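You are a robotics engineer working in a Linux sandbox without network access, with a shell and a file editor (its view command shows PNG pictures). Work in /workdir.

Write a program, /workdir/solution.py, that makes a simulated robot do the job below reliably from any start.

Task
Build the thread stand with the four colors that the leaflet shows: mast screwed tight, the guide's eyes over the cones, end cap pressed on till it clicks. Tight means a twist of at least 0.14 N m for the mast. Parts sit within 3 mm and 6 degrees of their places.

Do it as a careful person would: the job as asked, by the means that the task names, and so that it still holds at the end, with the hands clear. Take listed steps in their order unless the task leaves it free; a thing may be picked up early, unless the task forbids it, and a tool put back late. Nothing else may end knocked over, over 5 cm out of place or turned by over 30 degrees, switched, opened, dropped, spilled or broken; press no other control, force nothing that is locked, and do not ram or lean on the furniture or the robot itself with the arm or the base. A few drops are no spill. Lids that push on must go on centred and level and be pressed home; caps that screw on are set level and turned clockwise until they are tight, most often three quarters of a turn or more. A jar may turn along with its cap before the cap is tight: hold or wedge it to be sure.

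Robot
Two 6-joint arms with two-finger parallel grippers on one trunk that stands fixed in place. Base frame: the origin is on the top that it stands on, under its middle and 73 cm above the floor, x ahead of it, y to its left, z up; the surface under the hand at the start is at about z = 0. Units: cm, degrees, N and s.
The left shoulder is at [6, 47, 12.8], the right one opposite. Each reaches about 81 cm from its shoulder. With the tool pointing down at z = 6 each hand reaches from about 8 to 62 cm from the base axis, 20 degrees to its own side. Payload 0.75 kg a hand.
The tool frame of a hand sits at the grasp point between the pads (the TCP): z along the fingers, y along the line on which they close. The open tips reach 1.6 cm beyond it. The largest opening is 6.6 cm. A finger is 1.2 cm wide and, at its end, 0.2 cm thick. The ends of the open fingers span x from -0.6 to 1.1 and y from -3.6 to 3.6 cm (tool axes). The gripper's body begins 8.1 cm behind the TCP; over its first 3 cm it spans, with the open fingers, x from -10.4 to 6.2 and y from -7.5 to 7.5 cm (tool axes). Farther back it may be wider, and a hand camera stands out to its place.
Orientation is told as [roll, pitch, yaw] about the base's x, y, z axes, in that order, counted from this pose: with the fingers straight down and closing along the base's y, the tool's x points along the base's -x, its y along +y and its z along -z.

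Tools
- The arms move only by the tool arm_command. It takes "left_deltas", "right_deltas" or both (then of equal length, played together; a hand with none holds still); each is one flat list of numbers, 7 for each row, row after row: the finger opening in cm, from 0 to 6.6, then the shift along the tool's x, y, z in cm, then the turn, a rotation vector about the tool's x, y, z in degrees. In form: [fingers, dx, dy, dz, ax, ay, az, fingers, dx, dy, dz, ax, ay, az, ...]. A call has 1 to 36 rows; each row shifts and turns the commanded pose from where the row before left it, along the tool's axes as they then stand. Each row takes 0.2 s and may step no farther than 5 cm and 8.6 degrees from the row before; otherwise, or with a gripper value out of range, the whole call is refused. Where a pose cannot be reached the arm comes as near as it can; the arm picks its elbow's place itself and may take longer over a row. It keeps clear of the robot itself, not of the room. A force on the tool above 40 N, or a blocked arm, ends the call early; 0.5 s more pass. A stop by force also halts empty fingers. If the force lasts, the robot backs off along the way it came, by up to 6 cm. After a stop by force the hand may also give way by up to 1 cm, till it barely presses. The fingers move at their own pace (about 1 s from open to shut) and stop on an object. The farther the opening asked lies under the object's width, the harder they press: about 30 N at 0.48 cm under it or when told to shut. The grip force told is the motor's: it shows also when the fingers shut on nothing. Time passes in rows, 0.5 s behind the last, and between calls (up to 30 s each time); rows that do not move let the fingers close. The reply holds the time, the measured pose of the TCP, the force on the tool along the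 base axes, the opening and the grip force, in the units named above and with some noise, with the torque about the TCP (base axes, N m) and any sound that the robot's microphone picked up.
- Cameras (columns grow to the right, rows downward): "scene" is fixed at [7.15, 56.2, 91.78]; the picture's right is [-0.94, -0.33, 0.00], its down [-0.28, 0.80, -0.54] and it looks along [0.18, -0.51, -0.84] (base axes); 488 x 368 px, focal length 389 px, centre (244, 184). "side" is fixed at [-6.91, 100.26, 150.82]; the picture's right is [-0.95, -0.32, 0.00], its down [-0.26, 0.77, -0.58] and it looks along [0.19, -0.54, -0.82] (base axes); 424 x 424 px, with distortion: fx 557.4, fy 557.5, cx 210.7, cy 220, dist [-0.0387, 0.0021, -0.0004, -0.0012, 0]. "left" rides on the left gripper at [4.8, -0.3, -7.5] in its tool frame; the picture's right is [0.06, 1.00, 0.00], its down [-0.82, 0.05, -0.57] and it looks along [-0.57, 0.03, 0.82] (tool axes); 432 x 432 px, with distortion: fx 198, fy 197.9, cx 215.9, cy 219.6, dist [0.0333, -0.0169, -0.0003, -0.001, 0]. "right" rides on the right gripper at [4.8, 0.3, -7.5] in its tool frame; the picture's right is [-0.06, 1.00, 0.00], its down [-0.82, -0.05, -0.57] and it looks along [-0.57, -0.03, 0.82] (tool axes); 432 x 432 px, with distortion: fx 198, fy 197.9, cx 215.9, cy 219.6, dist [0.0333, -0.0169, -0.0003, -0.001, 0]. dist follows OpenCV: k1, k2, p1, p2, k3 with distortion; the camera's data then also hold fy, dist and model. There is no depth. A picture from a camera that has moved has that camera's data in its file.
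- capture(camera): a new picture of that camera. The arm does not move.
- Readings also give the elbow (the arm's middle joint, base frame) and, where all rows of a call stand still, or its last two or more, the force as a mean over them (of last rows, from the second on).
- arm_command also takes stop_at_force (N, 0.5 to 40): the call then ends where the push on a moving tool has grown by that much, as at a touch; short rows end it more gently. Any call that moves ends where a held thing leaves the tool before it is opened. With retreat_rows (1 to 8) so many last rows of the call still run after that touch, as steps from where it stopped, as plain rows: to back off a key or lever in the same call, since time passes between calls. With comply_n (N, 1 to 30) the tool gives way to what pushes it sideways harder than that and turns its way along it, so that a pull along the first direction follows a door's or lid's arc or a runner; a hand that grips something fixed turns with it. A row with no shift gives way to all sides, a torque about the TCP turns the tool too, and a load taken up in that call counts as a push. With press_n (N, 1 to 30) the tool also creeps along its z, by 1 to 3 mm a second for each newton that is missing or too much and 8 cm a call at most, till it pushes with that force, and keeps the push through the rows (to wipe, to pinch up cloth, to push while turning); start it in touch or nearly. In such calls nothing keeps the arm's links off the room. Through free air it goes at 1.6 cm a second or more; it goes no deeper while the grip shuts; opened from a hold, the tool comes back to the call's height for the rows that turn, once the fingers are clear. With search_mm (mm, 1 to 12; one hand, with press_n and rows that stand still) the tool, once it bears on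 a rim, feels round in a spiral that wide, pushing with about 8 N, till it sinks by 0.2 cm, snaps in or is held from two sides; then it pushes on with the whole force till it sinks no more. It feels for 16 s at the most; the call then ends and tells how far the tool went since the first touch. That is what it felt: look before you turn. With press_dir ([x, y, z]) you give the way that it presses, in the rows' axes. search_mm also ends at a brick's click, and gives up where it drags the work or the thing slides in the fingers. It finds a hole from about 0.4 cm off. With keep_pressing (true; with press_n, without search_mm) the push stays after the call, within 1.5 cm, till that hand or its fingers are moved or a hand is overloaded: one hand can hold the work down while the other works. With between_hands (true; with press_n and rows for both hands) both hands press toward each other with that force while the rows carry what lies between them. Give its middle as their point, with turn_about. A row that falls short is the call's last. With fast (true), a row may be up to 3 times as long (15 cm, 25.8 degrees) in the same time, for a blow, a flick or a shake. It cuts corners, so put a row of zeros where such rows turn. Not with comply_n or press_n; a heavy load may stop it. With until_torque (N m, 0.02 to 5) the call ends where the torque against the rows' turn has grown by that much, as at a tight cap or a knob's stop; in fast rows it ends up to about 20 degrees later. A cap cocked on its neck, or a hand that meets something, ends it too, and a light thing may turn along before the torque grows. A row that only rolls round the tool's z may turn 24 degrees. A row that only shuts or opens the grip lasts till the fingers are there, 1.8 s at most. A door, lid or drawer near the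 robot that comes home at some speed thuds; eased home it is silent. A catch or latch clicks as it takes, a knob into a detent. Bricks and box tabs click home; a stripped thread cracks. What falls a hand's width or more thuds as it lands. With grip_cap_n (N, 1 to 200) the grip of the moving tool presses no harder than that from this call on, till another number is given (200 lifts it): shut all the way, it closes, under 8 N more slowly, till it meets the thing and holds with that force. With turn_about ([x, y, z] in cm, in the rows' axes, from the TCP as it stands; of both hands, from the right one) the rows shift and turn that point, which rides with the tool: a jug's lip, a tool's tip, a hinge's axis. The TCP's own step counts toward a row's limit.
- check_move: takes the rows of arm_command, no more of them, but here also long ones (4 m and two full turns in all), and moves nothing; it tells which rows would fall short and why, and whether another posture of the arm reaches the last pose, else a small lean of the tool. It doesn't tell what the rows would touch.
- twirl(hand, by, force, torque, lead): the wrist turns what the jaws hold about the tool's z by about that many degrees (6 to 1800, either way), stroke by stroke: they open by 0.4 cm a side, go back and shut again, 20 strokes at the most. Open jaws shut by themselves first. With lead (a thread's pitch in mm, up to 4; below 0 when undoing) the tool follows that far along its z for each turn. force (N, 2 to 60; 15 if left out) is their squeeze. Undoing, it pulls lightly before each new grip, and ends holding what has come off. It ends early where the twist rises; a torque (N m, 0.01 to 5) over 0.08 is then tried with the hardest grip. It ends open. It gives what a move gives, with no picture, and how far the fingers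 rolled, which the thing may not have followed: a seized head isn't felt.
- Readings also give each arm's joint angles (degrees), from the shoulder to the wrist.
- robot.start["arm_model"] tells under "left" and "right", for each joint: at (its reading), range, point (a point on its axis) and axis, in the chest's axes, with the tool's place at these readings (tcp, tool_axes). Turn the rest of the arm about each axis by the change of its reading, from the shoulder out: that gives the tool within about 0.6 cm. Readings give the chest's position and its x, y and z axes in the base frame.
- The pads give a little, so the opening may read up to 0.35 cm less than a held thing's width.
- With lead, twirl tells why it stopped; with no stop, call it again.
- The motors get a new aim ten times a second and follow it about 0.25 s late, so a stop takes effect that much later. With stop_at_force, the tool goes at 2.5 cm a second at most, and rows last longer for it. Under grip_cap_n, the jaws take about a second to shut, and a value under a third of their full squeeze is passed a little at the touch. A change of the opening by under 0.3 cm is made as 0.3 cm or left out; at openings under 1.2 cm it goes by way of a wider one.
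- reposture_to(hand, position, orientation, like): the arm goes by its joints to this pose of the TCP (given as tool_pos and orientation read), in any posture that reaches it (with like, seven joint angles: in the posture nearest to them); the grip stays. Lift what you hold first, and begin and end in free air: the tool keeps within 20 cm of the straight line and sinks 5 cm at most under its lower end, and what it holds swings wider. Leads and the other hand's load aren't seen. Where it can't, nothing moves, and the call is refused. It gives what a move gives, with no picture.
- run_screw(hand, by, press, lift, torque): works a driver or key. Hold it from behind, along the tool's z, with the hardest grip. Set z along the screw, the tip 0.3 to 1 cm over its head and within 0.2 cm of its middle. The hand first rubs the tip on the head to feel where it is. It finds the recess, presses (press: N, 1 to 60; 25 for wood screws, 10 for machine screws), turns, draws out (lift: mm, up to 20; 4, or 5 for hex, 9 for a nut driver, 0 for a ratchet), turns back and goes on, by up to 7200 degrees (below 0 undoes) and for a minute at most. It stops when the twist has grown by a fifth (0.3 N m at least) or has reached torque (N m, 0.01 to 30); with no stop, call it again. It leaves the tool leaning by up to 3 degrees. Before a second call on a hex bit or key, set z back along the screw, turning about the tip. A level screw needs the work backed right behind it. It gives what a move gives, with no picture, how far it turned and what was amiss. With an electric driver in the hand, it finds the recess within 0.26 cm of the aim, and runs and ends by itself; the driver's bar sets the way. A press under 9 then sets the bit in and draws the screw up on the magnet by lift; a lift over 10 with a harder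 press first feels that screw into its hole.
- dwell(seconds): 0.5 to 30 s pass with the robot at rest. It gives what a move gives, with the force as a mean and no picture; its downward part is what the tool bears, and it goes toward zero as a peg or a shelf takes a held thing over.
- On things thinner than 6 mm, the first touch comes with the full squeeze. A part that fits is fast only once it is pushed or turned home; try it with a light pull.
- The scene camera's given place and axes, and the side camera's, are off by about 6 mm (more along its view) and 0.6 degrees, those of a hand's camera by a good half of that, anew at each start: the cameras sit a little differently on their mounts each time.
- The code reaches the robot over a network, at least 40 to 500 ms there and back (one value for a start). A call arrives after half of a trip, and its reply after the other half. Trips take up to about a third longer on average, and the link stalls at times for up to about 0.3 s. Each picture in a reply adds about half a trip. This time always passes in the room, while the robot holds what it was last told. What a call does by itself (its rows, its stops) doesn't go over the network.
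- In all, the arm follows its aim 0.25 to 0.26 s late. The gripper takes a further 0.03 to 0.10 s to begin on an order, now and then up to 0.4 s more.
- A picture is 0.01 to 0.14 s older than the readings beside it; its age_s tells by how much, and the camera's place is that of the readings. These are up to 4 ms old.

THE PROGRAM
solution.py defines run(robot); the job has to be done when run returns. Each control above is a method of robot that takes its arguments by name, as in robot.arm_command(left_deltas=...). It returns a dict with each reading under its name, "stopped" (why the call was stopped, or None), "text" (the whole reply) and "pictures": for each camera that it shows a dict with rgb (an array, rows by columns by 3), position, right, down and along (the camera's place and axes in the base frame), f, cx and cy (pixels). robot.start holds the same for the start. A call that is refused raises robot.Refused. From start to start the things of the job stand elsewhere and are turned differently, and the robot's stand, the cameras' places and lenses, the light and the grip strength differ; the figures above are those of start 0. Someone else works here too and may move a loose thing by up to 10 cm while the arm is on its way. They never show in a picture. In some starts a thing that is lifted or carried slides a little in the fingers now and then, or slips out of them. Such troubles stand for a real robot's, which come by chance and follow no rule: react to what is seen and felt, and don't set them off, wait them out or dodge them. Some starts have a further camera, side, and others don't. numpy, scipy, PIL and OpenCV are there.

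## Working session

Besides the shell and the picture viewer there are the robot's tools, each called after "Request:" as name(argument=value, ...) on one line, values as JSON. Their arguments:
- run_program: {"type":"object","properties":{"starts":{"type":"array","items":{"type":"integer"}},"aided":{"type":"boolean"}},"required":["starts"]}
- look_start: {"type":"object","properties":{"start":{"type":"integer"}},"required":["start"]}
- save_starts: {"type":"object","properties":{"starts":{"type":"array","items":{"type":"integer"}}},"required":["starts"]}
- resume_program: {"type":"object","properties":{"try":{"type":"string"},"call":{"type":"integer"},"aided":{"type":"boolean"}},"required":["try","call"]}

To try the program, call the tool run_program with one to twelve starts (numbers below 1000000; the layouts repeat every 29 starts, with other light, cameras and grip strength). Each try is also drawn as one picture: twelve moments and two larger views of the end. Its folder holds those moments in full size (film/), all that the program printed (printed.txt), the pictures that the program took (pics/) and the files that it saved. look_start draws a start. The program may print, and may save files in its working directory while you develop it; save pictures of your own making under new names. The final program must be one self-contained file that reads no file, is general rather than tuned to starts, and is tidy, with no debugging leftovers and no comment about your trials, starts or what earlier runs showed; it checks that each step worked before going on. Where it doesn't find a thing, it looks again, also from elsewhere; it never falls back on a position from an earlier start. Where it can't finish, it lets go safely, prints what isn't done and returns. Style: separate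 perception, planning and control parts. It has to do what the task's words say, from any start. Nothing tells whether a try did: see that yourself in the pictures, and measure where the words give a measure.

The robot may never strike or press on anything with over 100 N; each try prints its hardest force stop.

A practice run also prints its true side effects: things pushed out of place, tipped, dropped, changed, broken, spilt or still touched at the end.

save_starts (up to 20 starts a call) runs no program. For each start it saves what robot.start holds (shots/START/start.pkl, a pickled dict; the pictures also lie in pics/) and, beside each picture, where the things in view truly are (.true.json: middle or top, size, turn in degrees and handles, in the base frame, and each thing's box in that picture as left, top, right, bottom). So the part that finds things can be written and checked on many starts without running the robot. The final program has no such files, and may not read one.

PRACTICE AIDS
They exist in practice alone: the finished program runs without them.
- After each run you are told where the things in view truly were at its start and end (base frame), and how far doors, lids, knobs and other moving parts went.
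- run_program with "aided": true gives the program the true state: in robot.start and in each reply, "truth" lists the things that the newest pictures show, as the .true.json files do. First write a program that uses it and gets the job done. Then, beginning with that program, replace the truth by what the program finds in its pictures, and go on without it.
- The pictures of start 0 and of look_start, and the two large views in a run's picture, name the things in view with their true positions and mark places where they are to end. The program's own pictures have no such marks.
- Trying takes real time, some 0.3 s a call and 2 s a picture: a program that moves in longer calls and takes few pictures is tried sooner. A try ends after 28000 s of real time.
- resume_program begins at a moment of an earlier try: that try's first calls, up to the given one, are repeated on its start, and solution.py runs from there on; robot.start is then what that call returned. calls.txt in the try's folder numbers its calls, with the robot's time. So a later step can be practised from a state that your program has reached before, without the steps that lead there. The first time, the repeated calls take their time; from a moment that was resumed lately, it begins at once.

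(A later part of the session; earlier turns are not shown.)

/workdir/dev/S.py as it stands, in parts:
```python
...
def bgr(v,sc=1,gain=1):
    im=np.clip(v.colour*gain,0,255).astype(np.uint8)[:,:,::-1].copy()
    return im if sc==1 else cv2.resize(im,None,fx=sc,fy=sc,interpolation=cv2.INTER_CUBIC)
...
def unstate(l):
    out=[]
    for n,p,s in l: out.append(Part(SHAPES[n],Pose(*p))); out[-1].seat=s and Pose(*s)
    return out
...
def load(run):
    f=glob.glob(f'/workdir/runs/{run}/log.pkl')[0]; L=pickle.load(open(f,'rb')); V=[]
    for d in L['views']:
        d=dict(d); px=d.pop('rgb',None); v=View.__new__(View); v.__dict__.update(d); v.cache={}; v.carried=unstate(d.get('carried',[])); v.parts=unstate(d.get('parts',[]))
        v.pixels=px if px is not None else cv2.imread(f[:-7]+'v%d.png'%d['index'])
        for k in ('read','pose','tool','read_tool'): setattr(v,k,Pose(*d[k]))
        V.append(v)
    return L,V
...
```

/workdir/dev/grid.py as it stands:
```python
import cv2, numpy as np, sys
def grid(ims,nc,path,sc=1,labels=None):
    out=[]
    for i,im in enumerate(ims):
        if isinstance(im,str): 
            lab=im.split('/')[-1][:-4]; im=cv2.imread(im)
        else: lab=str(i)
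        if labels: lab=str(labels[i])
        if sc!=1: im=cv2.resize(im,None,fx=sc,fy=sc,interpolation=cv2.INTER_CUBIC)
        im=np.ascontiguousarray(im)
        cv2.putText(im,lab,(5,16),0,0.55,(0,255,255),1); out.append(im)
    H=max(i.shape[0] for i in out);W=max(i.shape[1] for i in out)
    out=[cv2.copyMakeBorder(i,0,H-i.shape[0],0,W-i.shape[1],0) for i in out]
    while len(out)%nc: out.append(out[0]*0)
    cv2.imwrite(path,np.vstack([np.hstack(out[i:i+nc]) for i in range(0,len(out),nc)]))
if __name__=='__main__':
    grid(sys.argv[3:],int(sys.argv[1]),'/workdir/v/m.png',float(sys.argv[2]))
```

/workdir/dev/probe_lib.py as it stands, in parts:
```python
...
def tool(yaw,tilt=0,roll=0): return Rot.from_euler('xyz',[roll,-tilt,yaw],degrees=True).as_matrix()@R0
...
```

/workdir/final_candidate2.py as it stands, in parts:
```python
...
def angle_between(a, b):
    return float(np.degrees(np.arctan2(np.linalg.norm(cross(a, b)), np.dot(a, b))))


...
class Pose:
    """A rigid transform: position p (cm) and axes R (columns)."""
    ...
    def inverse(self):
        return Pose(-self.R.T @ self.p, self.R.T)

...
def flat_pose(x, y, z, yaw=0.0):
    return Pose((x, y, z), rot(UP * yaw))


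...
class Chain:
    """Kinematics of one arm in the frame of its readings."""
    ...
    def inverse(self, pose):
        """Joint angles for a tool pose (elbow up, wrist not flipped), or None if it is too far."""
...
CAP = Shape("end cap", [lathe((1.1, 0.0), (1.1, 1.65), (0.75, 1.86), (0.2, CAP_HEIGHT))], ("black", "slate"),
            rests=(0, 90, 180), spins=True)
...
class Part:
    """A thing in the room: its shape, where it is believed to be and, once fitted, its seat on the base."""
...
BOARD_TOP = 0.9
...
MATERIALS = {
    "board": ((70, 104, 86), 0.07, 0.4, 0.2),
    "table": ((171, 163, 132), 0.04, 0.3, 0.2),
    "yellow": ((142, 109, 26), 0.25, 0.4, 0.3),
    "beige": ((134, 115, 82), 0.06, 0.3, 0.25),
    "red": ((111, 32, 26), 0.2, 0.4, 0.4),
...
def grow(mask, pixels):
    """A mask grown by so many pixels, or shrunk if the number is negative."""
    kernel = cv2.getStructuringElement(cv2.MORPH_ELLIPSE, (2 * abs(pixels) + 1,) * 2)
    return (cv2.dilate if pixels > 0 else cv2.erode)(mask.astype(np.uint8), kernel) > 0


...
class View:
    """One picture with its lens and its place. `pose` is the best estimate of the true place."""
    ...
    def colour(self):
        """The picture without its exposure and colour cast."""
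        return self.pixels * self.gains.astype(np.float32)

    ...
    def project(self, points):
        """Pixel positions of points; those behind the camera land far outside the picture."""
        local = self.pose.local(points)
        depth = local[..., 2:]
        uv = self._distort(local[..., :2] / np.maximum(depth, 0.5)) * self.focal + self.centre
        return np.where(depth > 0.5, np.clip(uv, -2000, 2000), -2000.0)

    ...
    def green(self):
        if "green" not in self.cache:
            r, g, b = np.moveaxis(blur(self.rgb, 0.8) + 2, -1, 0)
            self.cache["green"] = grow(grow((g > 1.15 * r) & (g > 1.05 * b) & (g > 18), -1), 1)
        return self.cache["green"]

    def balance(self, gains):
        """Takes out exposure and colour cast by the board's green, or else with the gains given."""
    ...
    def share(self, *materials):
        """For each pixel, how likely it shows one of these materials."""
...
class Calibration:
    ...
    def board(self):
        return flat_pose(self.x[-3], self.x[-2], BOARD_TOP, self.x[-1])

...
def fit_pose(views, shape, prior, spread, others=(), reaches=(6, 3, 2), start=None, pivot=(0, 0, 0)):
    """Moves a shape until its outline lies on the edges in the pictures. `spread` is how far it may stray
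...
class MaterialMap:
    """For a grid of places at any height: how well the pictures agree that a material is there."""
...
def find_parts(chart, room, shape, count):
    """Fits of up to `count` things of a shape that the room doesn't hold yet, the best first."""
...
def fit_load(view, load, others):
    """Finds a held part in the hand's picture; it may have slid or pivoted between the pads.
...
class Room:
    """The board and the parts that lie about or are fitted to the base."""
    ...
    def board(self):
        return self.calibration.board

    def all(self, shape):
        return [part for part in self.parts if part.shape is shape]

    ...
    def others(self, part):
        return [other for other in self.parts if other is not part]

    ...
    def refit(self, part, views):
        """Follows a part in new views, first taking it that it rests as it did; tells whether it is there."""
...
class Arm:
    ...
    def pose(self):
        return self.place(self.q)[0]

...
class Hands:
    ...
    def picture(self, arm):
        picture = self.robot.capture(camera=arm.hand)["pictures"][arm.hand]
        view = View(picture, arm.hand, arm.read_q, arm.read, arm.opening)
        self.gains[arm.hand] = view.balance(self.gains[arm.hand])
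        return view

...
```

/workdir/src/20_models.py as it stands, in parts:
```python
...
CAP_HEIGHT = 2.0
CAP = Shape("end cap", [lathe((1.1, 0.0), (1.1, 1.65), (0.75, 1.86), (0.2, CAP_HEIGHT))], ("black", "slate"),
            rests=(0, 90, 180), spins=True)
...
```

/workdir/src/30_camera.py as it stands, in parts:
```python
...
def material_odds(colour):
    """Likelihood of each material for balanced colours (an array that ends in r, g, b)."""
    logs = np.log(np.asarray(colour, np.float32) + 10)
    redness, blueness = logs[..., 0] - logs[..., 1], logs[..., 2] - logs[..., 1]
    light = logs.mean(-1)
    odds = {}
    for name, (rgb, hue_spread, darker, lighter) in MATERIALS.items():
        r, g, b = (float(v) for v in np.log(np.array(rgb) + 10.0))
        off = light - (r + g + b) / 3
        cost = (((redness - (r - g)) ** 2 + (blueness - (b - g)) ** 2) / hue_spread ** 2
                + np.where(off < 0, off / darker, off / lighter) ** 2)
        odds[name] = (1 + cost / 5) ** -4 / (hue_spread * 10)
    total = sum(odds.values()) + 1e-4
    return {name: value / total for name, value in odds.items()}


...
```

View /workdir/v/a.png

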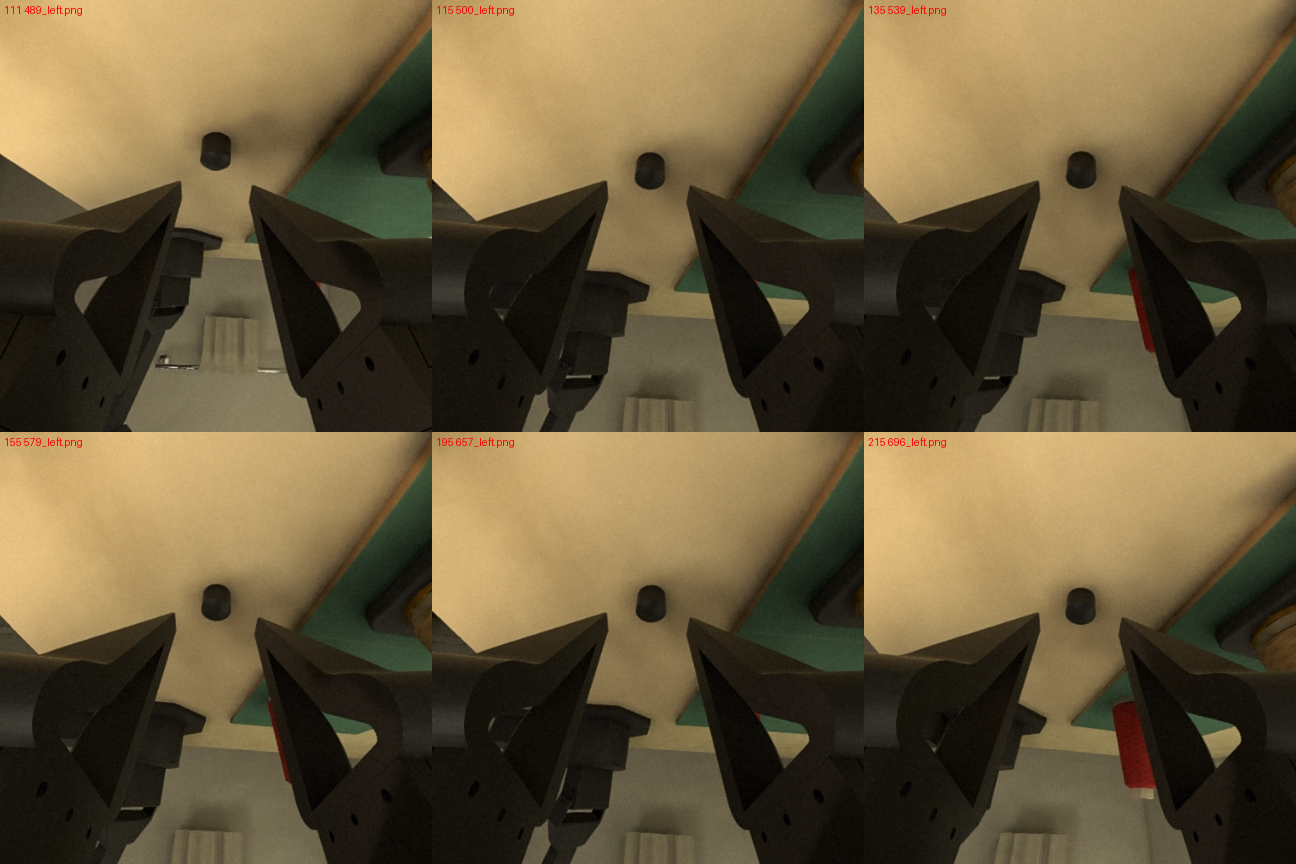

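```bash
cd /workdir/dev && sed -n 20,60p S.py && cat > t141.py <<'E'
from S import *
import json
from PIL import Image
def view(name,opening=4.2,run='069_start190'):
    j=json.load(open(f'/workdir/runs/{run}/pics/{name}.json')); j['rgb']=np.array(Image.open(f'/workdir/runs/{run}/pics/{name}.png').convert('RGB'))
    v=View(j,name.split('_')[1],None,None,opening); v.balance(np.ones(3)); return v
if __name__=='__main__':
  ims=[]
  for n,(u,w) in (('489_left',(216,151)),('500_left',(218,171)),('696_left',(216,174)),('689_right',(219,136))):
    v=view(n); c=v.colour[w-12:w+12,u-9:u+9].reshape(-1,3)
    print(n,'gains',v.gains,'green',grow(v.green(),-2).sum(),'cap',np.percentile(c,[10,50,90],axis=0).round().tolist(),'table',v.colour[w,u-40])
    print('   ',{m:round(float(v.share(m)[w-12:w+12,u-9:u+9].mean()),2) for m in MATERIALS})
    sl=np.s_[w-40:w+40,u-40:u+40]
    ims.append(np.vstack([bgr(v)[sl],np.dstack([(255*v.share('black','slate')[sl]).clip(0,255).astype(np.uint8)]*3)]))
  cv2.imwrite('/workdir/v/m.png',cv2.resize(np.hstack(ims),None,fx=4,fy=4,interpolation=cv2.INTER_NEAREST))
E
OMP_NUM_THREADS=1 python3 t141.py
```

```text
    return im if sc==1 else cv2.resize(im,None,fx=sc,fy=sc,interpolation=cv2.INTER_CUBIC)
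def dots(im,uv,col,sc=1):
    for u in np.reshape(uv,(-1,2)):
        x,y=np.round((u+.5)*sc-.5).astype(int)
        if 0<=x<im.shape[1] and 0<=y<im.shape[0]: im[y:y+1+(sc>1.5),x:x+1+(sc>1.5)]=col
def overlay(v,parts,sc=2,gain=1.3,metal=True):
    im=bgr(v,sc,gain)
    for p in parts:
        P,n=contour(v,[p.pose(x) for x in p.shape.pieces],finger_hulls(v),(),3); dots(im,v.project(P),(255,0,255),sc)
        if metal and p.shape.plain:
            P,n=contour(v,[p.pose(x) for x in p.shape.plain],finger_hulls(v),(),4); dots(im,v.project(P),(255,255,0),sc)
    return im
def zoom(v,parts,at,half=60,n=380,gain=1.3):
    c=v.project(np.array(at,float)); sc=n/2/half
    M=np.array([[sc,0,n/2-c[0]*sc],[0,sc,n/2-c[1]*sc]]); im=cv2.warpAffine(bgr(v,1,gain),M,(n,n),flags=cv2.INTER_CUBIC)
    for p in parts:
        for pcs,h,col in ((p.shape.pieces,p.shape.holes,(255,0,255)),(p.shape.plain,[],(255,255,0))):
            if pcs: P,_=contour(v,[p.pose(x) for x in pcs],finger_hulls(v)); dots(im,(v.project(P)-c)*sc+n/2,col,1)
    return im
SHAPES={s.name:s for s in INVENTORY}
def unstate(l):
    out=[]
    for n,p,s in l: out.append(Part(SHAPES[n],Pose(*p))); out[-1].seat=s and Pose(*s)
    return out
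def pp(p): return 'p%s t%.1f/%.0f y%.1f' % (np.round(p.p, 2), p.tilt, heading(p.axis), p.yaw)
def load(run):
    f=glob.glob(f'/workdir/runs/{run}/log.pkl')[0]; L=pickle.load(open(f,'rb')); V=[]
    for d in L['views']:
        d=dict(d); px=d.pop('rgb',None); v=View.__new__(View); v.__dict__.update(d); v.cache={}; v.carried=unstate(d.get('carried',[])); v.parts=unstate(d.get('parts',[]))
        v.pixels=px if px is not None else cv2.imread(f[:-7]+'v%d.png'%d['index'])
        for k in ('read','pose','tool','read_tool'): setattr(v,k,Pose(*d[k]))
        V.append(v)
    return L,V
def recal(run):
    L,V=load(run); ch={h:Chain(L['start'],h) for h in('left','right')}; C=Calibration(ch); q=C.solve(V); return L,V,C,q
489_left gains [1.21 1.33 1.58] green 12319 cap [[35.0, 32.0, 22.0], [40.0, 39.0, 30.0], [48.0, 48.0, 46.0]] table [203.87 190.67 146.59]
    {'board': 0.0, 'table': 0.04, 'yellow': 0.02, 'beige': 0.15, 'red': 0.01, 'blue': 0.0, 'white': 0.0, 'slate': 0.21, 'black': 0.55}
500_left gains [1.55 1.7  2.07] green 11661 cap [[39.0, 39.0, 33.0], [50.0, 48.0, 39.0], [59.0, 58.0, 56.0]] table [249.71 234.18 183.93]
    {'board': 0.0, 'table': 0.06, 'yellow': 0.01, 'beige': 0.18, 'red': 0.0, 'blue': 0.0, 'white': 0.01, 'slate': 0.4, 'black': 0.33}
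696_left gains [1.77 1.93 2.38] green 6624 cap [[46.0, 46.0, 38.0], [58.0, 54.0, 48.0], [65.0, 64.0, 62.0]] table [258.05 237.52 190.77]
    {'board': 0.0, 'table': 0.08, 'yellow': 0.01, 'beige': 0.24, 'red': 0.0, 'blue': 0.0, 'white': 0.01, 'slate': 0.52, 'black': 0.13}
689_right gains [1.06 1.12 1.26] green 7337 cap [[35.0, 32.0, 25.0], [41.0, 41.0, 36.0], [54.0, 55.0, 54.0]] table [161.5  152.32 120.65]
    {'board': 0.0, 'table': 0.02, 'yellow': 0.0, 'beige': 0.03, 'red': 0.0, 'blue': 0.0, 'white': 0.0, 'slate': 0.4, 'black': 0.53}
```

View /workdir/v/m.png

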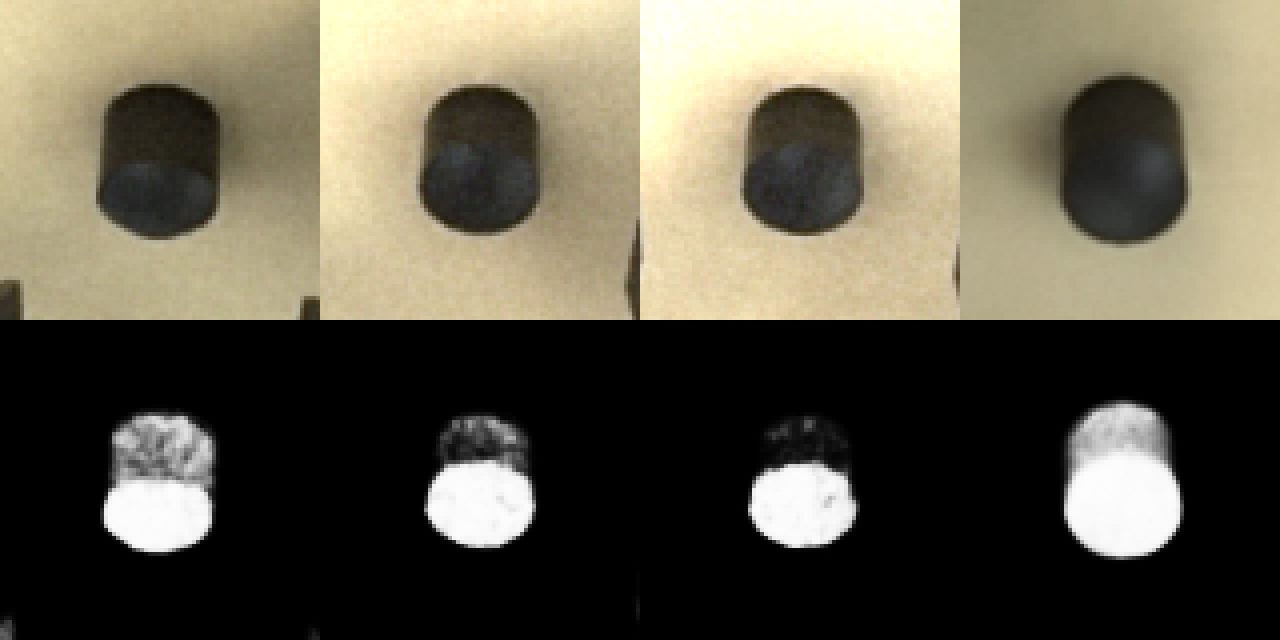

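```bash
cd /workdir && python3 - <<'E'
def sub(f,a,b):
    t=open(f).read(); assert t.count(a)==1,(f,a,t.count(a)); open(f,'w').write(t.replace(a,b))
sub('src/30_camera.py','''    """Likelihood of each material for balanced colours (an array that ends in r, g, b)."""
''','''    """Likelihood of each material for balanced colours (an array that ends in r, g, b).
    "sheen" is the dark part of the table's hues, as a glossy black face mirrors them."""
''')
sub('src/30_camera.py','''    total = sum(odds.values()) + 1e-4
''','''    total = sum(odds.values()) + 1e-4
    odds["sheen"] = (odds["table"] + odds["beige"] + odds["yellow"]) * np.clip((4.5 - light) / 0.25, 0, 1)
''')
sub('src/20_models.py','''(0.2, CAP_HEIGHT))], ("black", "slate"),''','''(0.2, CAP_HEIGHT))], ("black", "slate", "sheen"),''')
E
cd dev && sed -i "s/v.share('black','slate')/v.share(*CAP.materials)/" t141.py && OMP_NUM_THREADS=1 python3 t141.py >/dev/null; ls ../runs/*/log.pkl | sed 's/.*runs.//;s/_.*//' | uniq -c | awk '{printf "%s:%s ",$2,$1}'; awk 'length>120{print FILENAME": "FNR}' ../src/*.py
```

```text
003:1 004:2 005:1 006:1 007:1 008:1 009:1 010:1 011:1 012:1 013:1 014:1 015:1 016:1 017:1 018:1 019:1 020:1 021:12 023:3 029:4 030:8 032:1 033:8 034:10 035:8 036:1 037:1 038:11 039:12 040:12 041:1 042:1 043:12 044:1 045:1 046:1 047:1 048:12 049:1 050:12 051:1 052:1 053:10 054:1 055:1 056:1 057:1 059:2 068:6 
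```

View /workdir/v/m.png

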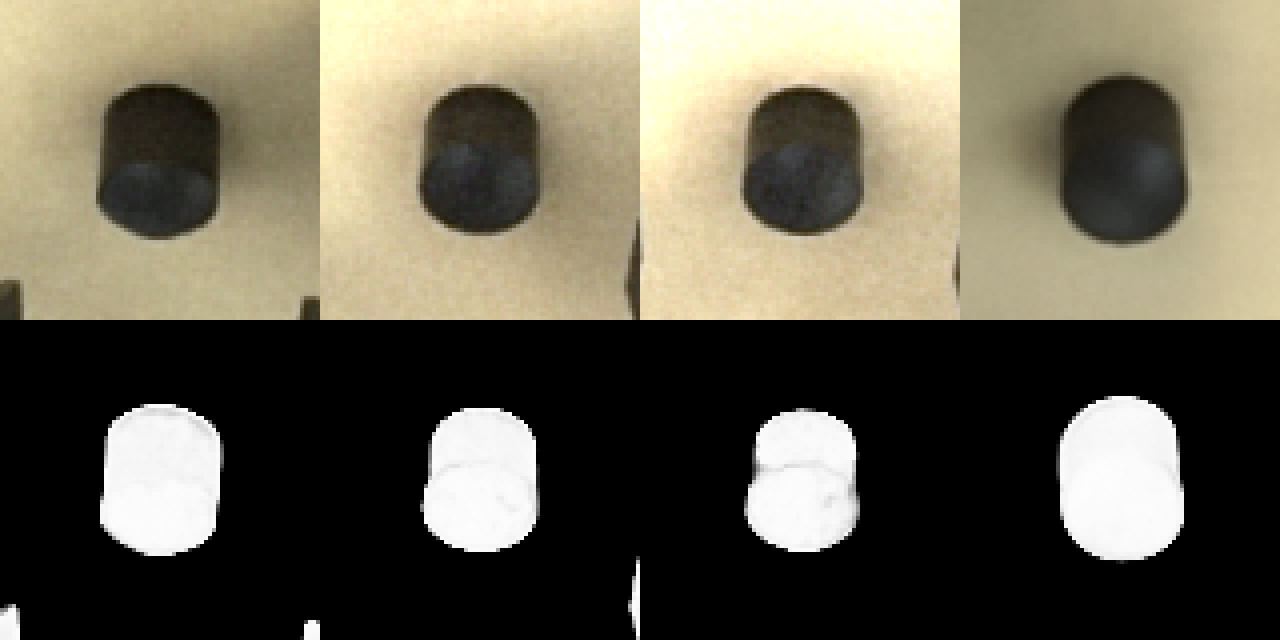

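```bash
cd /workdir/dev && cat > t142.py <<'E'
from S import *
import os
OLD,NEW=("black","slate"),("black","slate","sheen")
class Cal: pass
def room_of(L,parts,board):
    c=Cal(); c.board=board; c.chains={h:Chain(L['start'],h) for h in('left','right')}; r=Room(c); r.parts=parts; return r
for run in sys.argv[1:]:
    L,V=load(run); out=[]
    if 'step0' not in L['marks']: continue
    s=L['marks']['step0'][1]; x=s['cal'][0]; board=flat_pose(x[-3],x[-2],BOARD_TOP,x[-1]); parts=unstate(s['parts'])
    cap=[p for p in parts if p.shape is CAP]
    first=[v for v in V if v.call<=L['marks']['step0'][0]]
    room=room_of(L,[p for p in parts if p.shape is not CAP],board)
    chart=MaterialMap(first,(8,board.p[1]-62),(72,board.p[1]+62)); res=[]
    for m in (OLD,NEW):
        CAP.materials=m; f=find_parts(chart,room,CAP,1); res.append(f[0] if f else None)
    out.append('find '+' '.join('none' if f is None else '%.2f/t%d'%(f.share,f.pose.tilt) for f in res)+(' d%.2f'%np.linalg.norm(res[0].pose(CAP.middle)-res[1].pose(CAP.middle)) if all(res) else ''))
    for name,idx,old,new in L['fits']:
        if name!=CAP.name or len(idx)>1: continue
        v=V[idx[0]]; near=[w for w in V[:idx[0]+1] if w.parts][-1]; res=[]
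        for m in (OLD,NEW):
            CAP.materials=m; part=Part(CAP,Pose(*old)); r=room_of(L,[p for p in near.parts if p.shape is not CAP]+[part],Pose(*near.board))
            ok=r.refit(part,[v]); f=fit_pose([v],CAP,part.pose,(.1,.1,.1,.05,.05,.05),r.others(part),(2,)); res.append((ok,part.middle,f.share))
        out.append('%s%s %.2f>%.2f d%.2f'%('-+'[int(res[0][0])],'-+'[int(res[1][0])],res[0][2],res[1][2],np.linalg.norm(res[0][1]-res[1][1])))
    ds=[];sh=[]
    for v in V:
        if v.carried and v.carried[0].shape is CAP and v.parts:
            prior=v.tool.inverse()@v.carried[0].pose; res=[]
            for m in (OLD,NEW):
                CAP.materials=m; v.carried=[]; l=Part(CAP,prior); ok=fit_load(v,l,v.parts); res.append((ok,l.pose))
            ds.append('%s%s%.2f/%.1f'%('-+'[int(res[0][0])],'-+'[int(res[1][0])],np.linalg.norm(res[0][1].p-res[1][1].p),angle_between(res[0][1].axis,res[1][1].axis)))
    print(run,' | '.join(out),'| held',' '.join(ds),flush=True)
E
export OMP_NUM_THREADS=1
A=$(cd ../runs; ls -d 043_* 068_* 059_*); B=$(cd ../runs; ls -d 048_* 050_*)
(timeout 560 python3 t142.py $A > /tmp/a.txt 2>&1 &); timeout 560 python3 t142.py $B > /tmp/b.txt 2>&1; sleep 5; cat /tmp/a.txt /tmp/b.txt | cut -c1-260
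```

```text
043_start127 find 0.99/t0 0.99/t0 d0.00 | ++ 0.98>0.98 d0.00 | ++ 0.98>0.98 d0.00 | ++ 0.97>0.97 d0.00 | held ++0.00/0.0 ++0.00/0.0 ++0.00/0.0 ++0.00/0.0
043_start131 find 0.96/t0 0.94/t0 d0.00 | ++ 0.84>0.84 d0.00 | ++ 0.97>0.97 d0.00 | ++ 0.98>0.98 d0.00 | held ++0.00/0.0 ++0.00/0.0 ++0.00/0.0 ++0.00/0.0
043_start133 find 0.92/t0 0.92/t0 d0.00 | ++ 0.89>0.93 d0.00 | ++ 0.98>0.98 d0.00 | ++ 0.98>0.98 d0.00 | held ++0.00/0.0 ++0.00/0.0 ++0.00/0.0 ++0.00/0.0
043_start134 find 0.95/t0 0.95/t0 d0.00 | ++ 0.98>0.98 d0.00 | ++ 0.98>0.98 d0.00 | ++ 0.98>0.98 d0.00 | held ++0.01/0.1 ++0.00/0.0 ++0.00/0.0 ++0.00/0.0
043_start135 find 0.95/t29 0.94/t29 d0.01 | ++ 0.81>0.70 d0.01 | ++ 0.98>0.98 d0.00 | ++ 0.97>0.97 d0.00 | held ++0.00/0.0 ++0.00/0.0 ++0.00/0.0 ++0.00/0.0
043_start137 find 0.94/t0 0.94/t0 d0.00 | ++ 0.93>0.85 d0.00 | ++ 0.93>0.93 d0.00 | ++ 0.98>0.98 d0.00 | held +-0.01/0.6 ++0.00/0.0 ++0.00/0.0 ++0.00/0.0 ++0.00/0.0 ++0.00/0.0
043_start139 find 0.99/t0 0.99/t0 d0.00 | ++ 0.88>0.93 d0.00 | ++ 0.97>0.92 d0.00 | ++ 0.97>0.97 d0.00 | held ++0.00/0.0 ++0.00/0.0 ++0.00/0.0 ++0.00/0.0
043_start140 find 0.99/t0 0.99/t0 d0.00 | ++ 0.98>0.98 d0.00 | ++ 0.96>0.96 d0.00 | ++ 0.98>0.98 d0.00 | ++ 0.98>0.98 d0.00 | ++ 0.98>0.98 d0.00 | held ++0.00/0.0 ++0.00/0.0 ++0.00/0.0 ++0.00/0.0 ++0.00/0.0
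043_start141 find 0.96/t0 0.96/t0 d0.00 | ++ 0.94>0.94 d0.00 | ++ 0.98>0.98 d0.00 | ++ 0.98>0.98 d0.00 | held ++0.00/0.0 ++0.00/0.0 ++0.00/0.0 ++0.00/0.0
043_start142 find 0.99/t0 0.99/t0 d0.00 | ++ 0.95>0.95 d0.00 | ++ 0.98>0.98 d0.00 | ++ 0.97>0.97 d0.00 | held ++0.00/0.0 ++0.00/0.0 ++0.00/0.0 ++0.00/0.0
043_start143 find 0.99/t2 0.99/t2 d0.00 | ++ 0.91>0.82 d0.02 | ++ 0.98>0.98 d0.00 | ++ 0.98>0.98 d0.00 | ++ 0.98>0.98 d0.00 | held ++0.00/0.0 ++0.00/0.0 ++0.00/0.0 ++0.00/0.0
043_start144 find 0.96/t0 0.96/t0 d0.00 | ++ 0.93>0.98 d0.01 | ++ 0.98>0.98 d0.00 | ++ 0.98>0.98 d0.00 | ++ 0.98>0.98 d0.00 | held ++0.00/0.0 ++0.00/0.0 ++0.00/0.0 ++0.00/0.0
059_start170 find 0.99/t0 0.99/t0 d0.00 | ++ 0.91>0.91 d0.00 | ++ 0.98>0.98 d0.00 | ++ 0.98>0.98 d0.00 | held ++0.00/0.1 ++0.00/0.0 ++0.00/0.0 ++0.00/0.0 ++0.00/0.0 ++0.00/0.0
059_start179 find 0.98/t0 0.98/t0 d0.00 | ++ 0.98>0.98 d0.00 | ++ 0.98>0.98 d0.00 | ++ 0.98>0.98 d0.00 | held ++0.00/0.0 ++0.00/0.0 ++0.00/0.0 ++0.00/0.0
068_start161 find 0.91/t88 0.85/t120 d0.11 | +- 0.86>0.55 d0.06 | ++ 0.93>0.93 d0.00 | ++ 0.98>0.98 d0.00 | ++ 0.98>0.98 d0.00 | ++ 0.98>0.98 d0.00 | held ++0.00/0.0 ++0.00/0.0 ++0.00/0.0 ++0.00/0.0 ++0.00/0.0 ++0.00/0.0
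068_start170 find 0.99/t0 0.99/t0 d0.00 | ++ 0.91>0.91 d0.00 | ++ 0.98>0.98 d0.00 | ++ 0.98>0.98 d0.00 | held ++0.00/0.0 ++0.00/0.0 ++0.00/0.0 ++0.00/0.0 ++0.00/0.0
068_start173 find 0.95/t0 0.97/t0 d0.00 | ++ 0.98>0.98 d0.00 | ++ 0.98>0.98 d0.00 | ++ 0.98>0.98 d0.00 | held ++0.00/0.0 ++0.00/0.0 ++0.00/0.0 ++0.00/0.0
068_start177 find 0.97/t0 0.97/t0 d0.00 | ++ 0.98>0.98 d0.00 | ++ 0.66>0.98 d0.01 | ++ 0.64>0.98 d0.00 | ++ 0.98>0.98 d0.00 | ++ 0.98>0.98 d0.00 | held ++0.00/0.0 -+0.12/0.3 ++0.00/0.0 ++0.00/0.0 ++0.00/0.0 ++0.00/0.0
068_start179 find 0.98/t0 0.98/t0 d0.00 | ++ 0.93>0.93 d0.00 | ++ 0.98>0.98 d0.00 | ++ 0.97>0.97 d0.00 | held ++0.00/0.0 ++0.00/0.0 ++0.00/0.0 ++0.00/0.0 ++0.00/0.0
068_start25 find 0.99/t0 0.99/t0 d0.00 | ++ 0.98>0.96 d0.00 | ++ 0.98>0.98 d0.00 | ++ 0.98>0.98 d0.00 | held ++0.00/0.0 ++0.00/0.0 ++0.00/0.0 ++0.00/0.0
048_start145 find 0.93/t0 0.93/t0 d0.00 | ++ 0.88>0.88 d0.00 | ++ 0.97>0.97 d0.00 | ++ 0.97>0.97 d0.00 | held ++0.00/0.0 ++0.00/0.0 ++0.00/0.0 ++0.00/0.0
048_start146 find 0.99/t4 0.99/t4 d0.00 | ++ 0.96>0.96 d0.00 | ++ 0.98>0.98 d0.00 | ++ 0.98>0.98 d0.00 | held --0.00/0.0 ++0.00/0.0 ++0.00/0.0 ++0.00/0.0 ++0.00/0.0
048_start147 find 0.97/t0 0.98/t0 d0.00 | ++ 0.83>0.83 d0.00 | ++ 0.97>0.97 d0.00 | ++ 0.97>0.97 d0.00 | held ++0.00/0.0 ++0.00/0.0 ++0.00/0.0 ++0.00/0.0
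048_start148 find 0.93/t0 0.93/t0 d0.00 | ++ 0.95>0.95 d0.01 | ++ 0.65>0.95 d0.03 | ++ 0.98>0.98 d0.00 | ++ 0.98>0.98 d0.00 | ++ 0.98>0.98 d0.00 | held ++0.00/0.0 -+0.10/0.5 ++0.00/0.0 ++0.00/0.0 ++0.00/0.0 ++0.00/0.0
048_start149 find 0.99/t0 0.99/t0 d0.00 | ++ 0.98>0.98 d0.00 | ++ 0.98>0.98 d0.00 | ++ 0.98>0.98 d0.00 | held ++0.01/0.2 ++0.00/0.0 ++0.00/0.0 ++0.00/0.0
048_start150 find 0.99/t0 0.99/t0 d0.00 | ++ 0.93>0.96 d0.00 | ++ 0.98>0.98 d0.00 | ++ 0.98>0.98 d0.00 | held ++0.00/0.0 ++0.00/0.3 ++0.00/0.0 ++0.00/0.0
048_start151 find 0.99/t0 0.99/t0 d0.00 | ++ 0.85>0.87 d0.00 | ++ 0.98>0.98 d0.00 | ++ 0.98>0.98 d0.00 | held ++0.00/0.0 ++0.00/0.0 ++0.00/0.1 ++0.00/0.1
048_start152 find 0.98/t0 0.98/t0 d0.00 | ++ 0.93>0.93 d0.00 | ++ 0.98>0.98 d0.00 | ++ 0.97>0.97 d0.02 | held ++0.00/0.0 ++0.00/0.0 ++0.00/0.0 ++0.00/0.0
048_start153 find 0.94/t0 0.94/t0 d0.00 | ++ 0.98>0.98 d0.00 | ++ 0.89>0.89 d0.00 | ++ 0.98>0.98 d0.00 | held ++0.01/0.1 ++0.00/0.0 ++0.00/0.0 ++0.00/0.0
048_start154 find 0.97/t0 0.97/t0 d0.00 | ++ 0.81>0.85 d0.00 | ++ 0.98>0.98 d0.00 | ++ 0.98>0.98 d0.00 | held ++0.00/0.0 ++0.00/0.0 ++0.00/0.0 ++0.00/0.0
048_start155 find 0.98/t0 0.98/t0 d0.00 | ++ 0.98>0.98 d0.00 | ++ 0.98>0.98 d0.00 | ++ 0.98>0.98 d0.01 | held ++0.00/0.0 ++0.00/0.0 ++0.00/0.0 ++0.00/0.0
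048_start156 find 0.96/t0 0.97/t0 d0.00 | ++ 0.93>0.93 d0.00 | ++ 0.98>0.98 d0.00 | ++ 0.98>0.98 d0.00 | held ++0.00/0.0 ++0.00/0.0 ++0.00/0.0 ++0.00/0.0
050_start157 find 0.96/t4 0.96/t4 d0.00 | ++ 0.84>0.84 d0.00 | ++ 0.98>0.98 d0.00 | ++ 0.89>0.89 d0.00 | held ++0.00/0.0 ++0.00/0.0 ++0.00/0.0 ++0.00/0.0 ++0.00/0.0
050_start158 find 0.99/t0 0.99/t0 d0.00 | ++ 0.98>0.98 d0.00 | ++ 0.98>0.98 d0.00 | ++ 0.97>0.97 d0.00 | held ++0.00/0.0 ++0.00/0.0 ++0.00/0.0 ++0.00/0.0
050_start159 find 0.96/t0 0.96/t0 d0.00 | held 
050_start160 find 0.95/t0 0.93/t0 d0.00 | ++ 0.72>0.72 d0.00 | ++ 0.98>0.98 d0.00 | ++ 0.98>0.98 d0.00 | held ++0.00/0.0 ++0.00/0.0 ++0.00/0.0 ++0.00/0.0
050_start161 find 0.87/t121 0.86/t121 d0.03 | ++ 0.91>0.58 d0.02 | ++ 0.91>0.91 d0.00 | ++ 0.98>0.98 d0.00 | ++ 0.98>0.98 d0.00 | ++ 0.98>0.98 d0.00 | held ++0.02/0.2 ++0.00/0.0 ++0.00/0.0 ++0.00/0.0 ++0.00/0.0 ++0.00/0.0
050_start162 find 0.98/t0 0.98/t0 d0.00 | held 
050_start163 find 0.92/t0 0.93/t0 d0.00 | ++ 0.91>0.91 d0.00 | ++ 0.98>0.98 d0.00 | ++ 0.98>0.98 d0.00 | held ++0.00/0.0 ++0.00/0.0 ++0.00/0.0 ++0.00/0.0 ++0.00/0.0
050_start164 find 0.97/t27 0.96/t27 d0.01 | ++ 0.93>0.78 d0.00 | ++ 0.98>0.98 d0.00 | ++ 0.97>0.97 d0.00 | held ++0.00/0.0 ++0.00/0.0 ++0.00/0.0 ++0.00/0.0
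050_start165 find 0.99/t0 0.99/t0 d0.00 | ++ 0.98>0.98 d0.00 | ++ 0.98>0.98 d0.00 | ++ 0.98>0.98 d0.00 | held ++0.00/0.0 ++0.00/0.0 ++0.00/0.0 ++0.00/0.0 ++0.00/0.0
050_start166 find 0.94/t0 0.94/t0 d0.00 | ++ 0.98>0.98 d0.00 | ++ 0.70>0.97 d0.04 | ++ 0.98>0.98 d0.00 | ++ 0.98>0.98 d0.00 | ++ 0.98>0.98 d0.00 | held ++0.00/0.0 ++1.73/29.8 ++0.00/0.0 ++0.00/0.0 ++0.00/0.0 ++0.00/0.0
050_start168 find 0.93/t4 0.96/t3 d0.01 | ++ 0.81>0.88 d0.01 | ++ 0.97>0.95 d0.00 | ++ 0.97>0.97 d0.00 | held ++0.00/0.0 ++0.00/0.0 ++0.00/0.0 ++0.00/0.0
050_start169 find 0.99/t0 0.99/t0 d0.00 | ++ 0.98>0.98 d0.00 | ++ 0.98>0.98 d0.00 | ++ 0.98>0.98 d0.00 | held ++0.00/0.0 ++0.00/0.0 ++0.00/0.0 ++0.00/0.0 ++0.00/0.0 ++0.00/0.0 ++0.00/0.0
```

```bash
cd /workdir/dev && cat > t143.py <<'E'
from t141 import *
def crop(v,c,h=45):
    M=np.array([[1,0,h-c[0]],[0,1,h-c[1]]],float); w=lambda im:cv2.warpAffine(im,M,(2*h,2*h),flags=cv2.INTER_NEAREST)
    g=lambda *m:np.dstack([(255*v.share(*m)).clip(0,255).astype(np.uint8)]*3)
    col=w(v.colour); sh=w(v.share('sheen'))>.6
    lg=np.log(col[sh]+10); print('  sheen px',sh.sum(),'redness',np.percentile(lg[:,0]-lg[:,1],[10,50,90]),'blueness',np.percentile(lg[:,2]-lg[:,1],[10,50,90]),'light',np.percentile(lg.mean(1),[10,50,90])) if sh.any() else 0
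    return np.vstack([w(bgr(v)),w(g('black','slate')),w(g('sheen'))])
ims=[]
for run,k in (('068_start161',0),('050_start161',0),('043_start135',0),('050_start164',0),('068_start177',2),('048_start148',1),('050_start166',1)):
    L,V=load(run); F=[f for f in L['fits'] if f[0]==CAP.name and len(f[1])==1][k]; v=V[F[1][0]]; print(run)
    ims.append(crop(v,v.project(Pose(*F[3])(CAP.middle)).round()))
print(190); ims.append(crop(view('696_left'),(216,174)))
cv2.imwrite('/workdir/v/m.png',cv2.resize(np.hstack(ims),None,fx=2.2,fy=2.2,interpolation=cv2.INTER_NEAREST))
E
OMP_NUM_THREADS=1 python3 t143.py
```

```text
068_start161
  sheen px 631 redness [0.05 0.09 0.14] blueness [-0.39 -0.28 -0.19] light [3.74 4.11 4.3 ]
050_start161
  sheen px 636 redness [0.05 0.09 0.15] blueness [-0.41 -0.31 -0.2 ] light [3.73 4.08 4.3 ]
043_start135
  sheen px 261 redness [0.03 0.06 0.08] blueness [-0.29 -0.23 -0.18] light [4.01 4.13 4.29]
050_start164
  sheen px 279 redness [0.04 0.06 0.09] blueness [-0.31 -0.23 -0.18] light [3.94 4.11 4.3 ]
068_start177
  sheen px 185 redness [0.06 0.08 0.11] blueness [-0.35 -0.27 -0.19] light [3.73 4.05 4.21]
048_start148
  sheen px 222 redness [0.05 0.08 0.1 ] blueness [-0.29 -0.23 -0.17] light [3.98 4.13 4.23]
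050_start166
  sheen px 327 redness [0.04 0.06 0.08] blueness [-0.3  -0.2  -0.15] light [4.03 4.11 4.27]
190
  sheen px 452 redness [0.06 0.1  0.16] blueness [-0.43 -0.25 -0.18] light [3.91 4.14 4.3 ]
```

View /workdir/v/m.png

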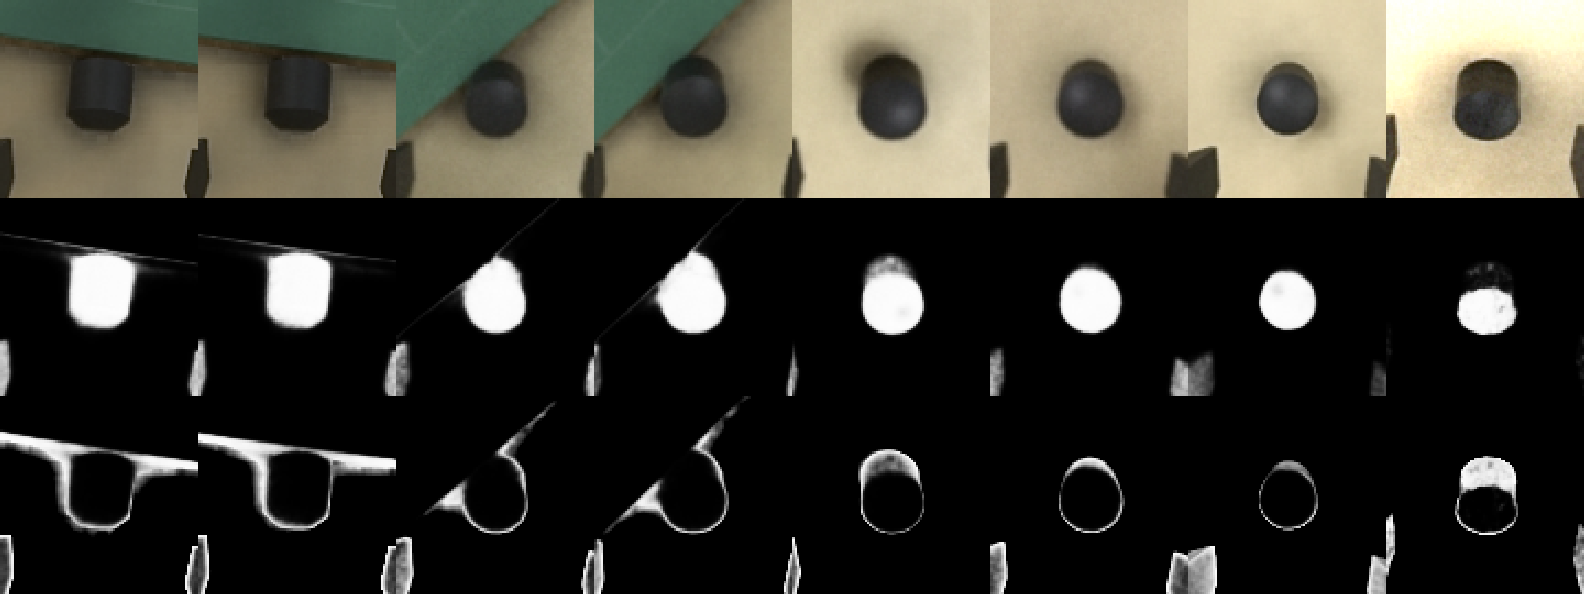

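```bash
cd /workdir && grep -n "material_odds" src/*.py && python3 - <<'E'
def sub(f,a,b):
    t=open(f).read(); assert t.count(a)==1,(f,a,t.count(a)); open(f,'w').write(t.replace(a,b))
sub('src/30_camera.py','''    """Likelihood of each material for balanced colours (an array that ends in r, g, b).
    "sheen" is the dark part of the table's hues, as a glossy black face mirrors them."""
''','''    """Likelihood of each material for the pixels of a balanced picture. On top of these comes "sheen":
    a glossy black face that mirrors a brightly lit table has its hue, but is far darker."""
''')
sub('src/30_camera.py','''    odds["sheen"] = (odds["table"] + odds["beige"] + odds["yellow"]) * np.clip((4.5 - light) / 0.25, 0, 1)
''','''    around = ndimage.maximum_filter(light, 41)
    mirroring = np.clip(np.minimum(around - 4.95, around - light - 0.7) / 0.15, 0, 1)
    odds["sheen"] = (odds["table"] + odds["beige"] + odds["yellow"]) * mirroring
''')
E
cd dev; export OMP_NUM_THREADS=1; python3 t143.py > /dev/null
A=$(cd ../runs; ls -d 043_* 068_* 059_*); B=$(cd ../runs; ls -d 048_* 050_*)
(timeout 540 python3 t142.py $A > /tmp/a.txt 2>&1 &); timeout 540 python3 t142.py $B > /tmp/b.txt 2>&1; sleep 8; cat /tmp/a.txt /tmp/b.txt | sed -E 's/\| \+\+ (0\.[0-9]+)>\1 d0.00 //g; s/ \+\+0.0[01]\/0.[0-3]//g' | cut -c1-200
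```

```text
src/30_camera.py:54:def material_odds(colour):
src/30_camera.py:160:            odds = material_odds(blur(self.colour, 0.7))
043_start127 find 0.99/t0 0.99/t0 d0.00 | held
043_start131 find 0.96/t0 0.94/t0 d0.00 | ++ 0.97>0.92 d0.01 | held
043_start133 find 0.92/t0 0.92/t0 d0.00 | held
043_start134 find 0.95/t0 0.95/t0 d0.00 | held
043_start135 find 0.95/t29 0.94/t29 d0.01 | held
043_start137 find 0.94/t0 0.94/t0 d0.00 | held
043_start139 find 0.99/t0 0.99/t0 d0.00 | ++ 0.88>0.93 d0.00 | ++ 0.97>0.92 d0.00 | held
043_start140 find 0.99/t0 0.99/t0 d0.00 | held
043_start141 find 0.96/t0 0.96/t0 d0.00 | held
043_start142 find 0.99/t0 0.99/t0 d0.00 | held
043_start143 find 0.99/t2 0.99/t2 d0.00 | ++ 0.91>0.89 d0.01 | held
043_start144 find 0.96/t0 0.96/t0 d0.00 | ++ 0.93>0.95 d0.01 | held
059_start170 find 0.99/t0 0.99/t0 d0.00 | held
059_start179 find 0.98/t0 0.98/t0 d0.00 | held
068_start161 find 0.91/t88 0.89/t31 d0.26 | held
068_start170 find 0.99/t0 0.99/t0 d0.00 | held
068_start173 find 0.95/t0 0.97/t0 d0.00 | held
068_start177 find 0.97/t0 0.97/t0 d0.00 | ++ 0.66>0.98 d0.01 | ++ 0.64>0.96 d0.00 | held -+0.12/0.3
068_start179 find 0.98/t0 0.98/t0 d0.00 | held
068_start25 find 0.99/t0 0.99/t0 d0.00 | held
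048_start145 find 0.93/t0 0.93/t0 d0.00 | held
048_start146 find 0.99/t4 0.99/t4 d0.00 | held --0.00/0.0
048_start147 find 0.97/t0 0.98/t0 d0.00 | held
048_start148 find 0.93/t0 0.93/t0 d0.00 | ++ 0.65>0.95 d0.03 | ++ 0.98>0.91 d0.00 | held -+0.10/0.5
048_start149 find 0.99/t0 0.99/t0 d0.00 | held
048_start150 find 0.99/t0 0.99/t0 d0.00 | held
048_start151 find 0.99/t0 0.99/t0 d0.00 | held
048_start152 find 0.98/t0 0.98/t0 d0.00 | ++ 0.97>0.97 d0.02 | held
048_start153 find 0.94/t0 0.94/t0 d0.00 | held
048_start154 find 0.97/t0 0.97/t0 d0.00 | held
048_start155 find 0.98/t0 0.98/t0 d0.00 | ++ 0.98>0.98 d0.01 | held
048_start156 find 0.96/t0 0.96/t0 d0.00 | held
050_start157 find 0.96/t4 0.96/t4 d0.00 | held
050_start158 find 0.99/t0 0.99/t0 d0.00 | held
050_start159 find 0.96/t0 0.96/t0 d0.00 | held 
050_start160 find 0.95/t0 0.92/t0 d0.00 | held
050_start161 find 0.87/t121 0.88/t121 d0.00 | held
050_start162 find 0.98/t0 0.98/t0 d0.00 | held 
050_start163 find 0.92/t0 0.92/t0 d0.00 | held
050_start164 find 0.97/t27 0.96/t27 d0.01 | held
050_start165 find 0.99/t0 0.99/t0 d0.00 | held
050_start166 find 0.94/t0 0.94/t0 d0.00 | ++ 0.70>0.97 d0.04 | held ++1.73/29.8
050_start168 find 0.93/t4 0.95/t4 d0.01 | ++ 0.81>0.88 d0.01 | ++ 0.97>0.95 d0.00 | held
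050_start169 find 0.99/t0 0.99/t0 d0.00 | held
```

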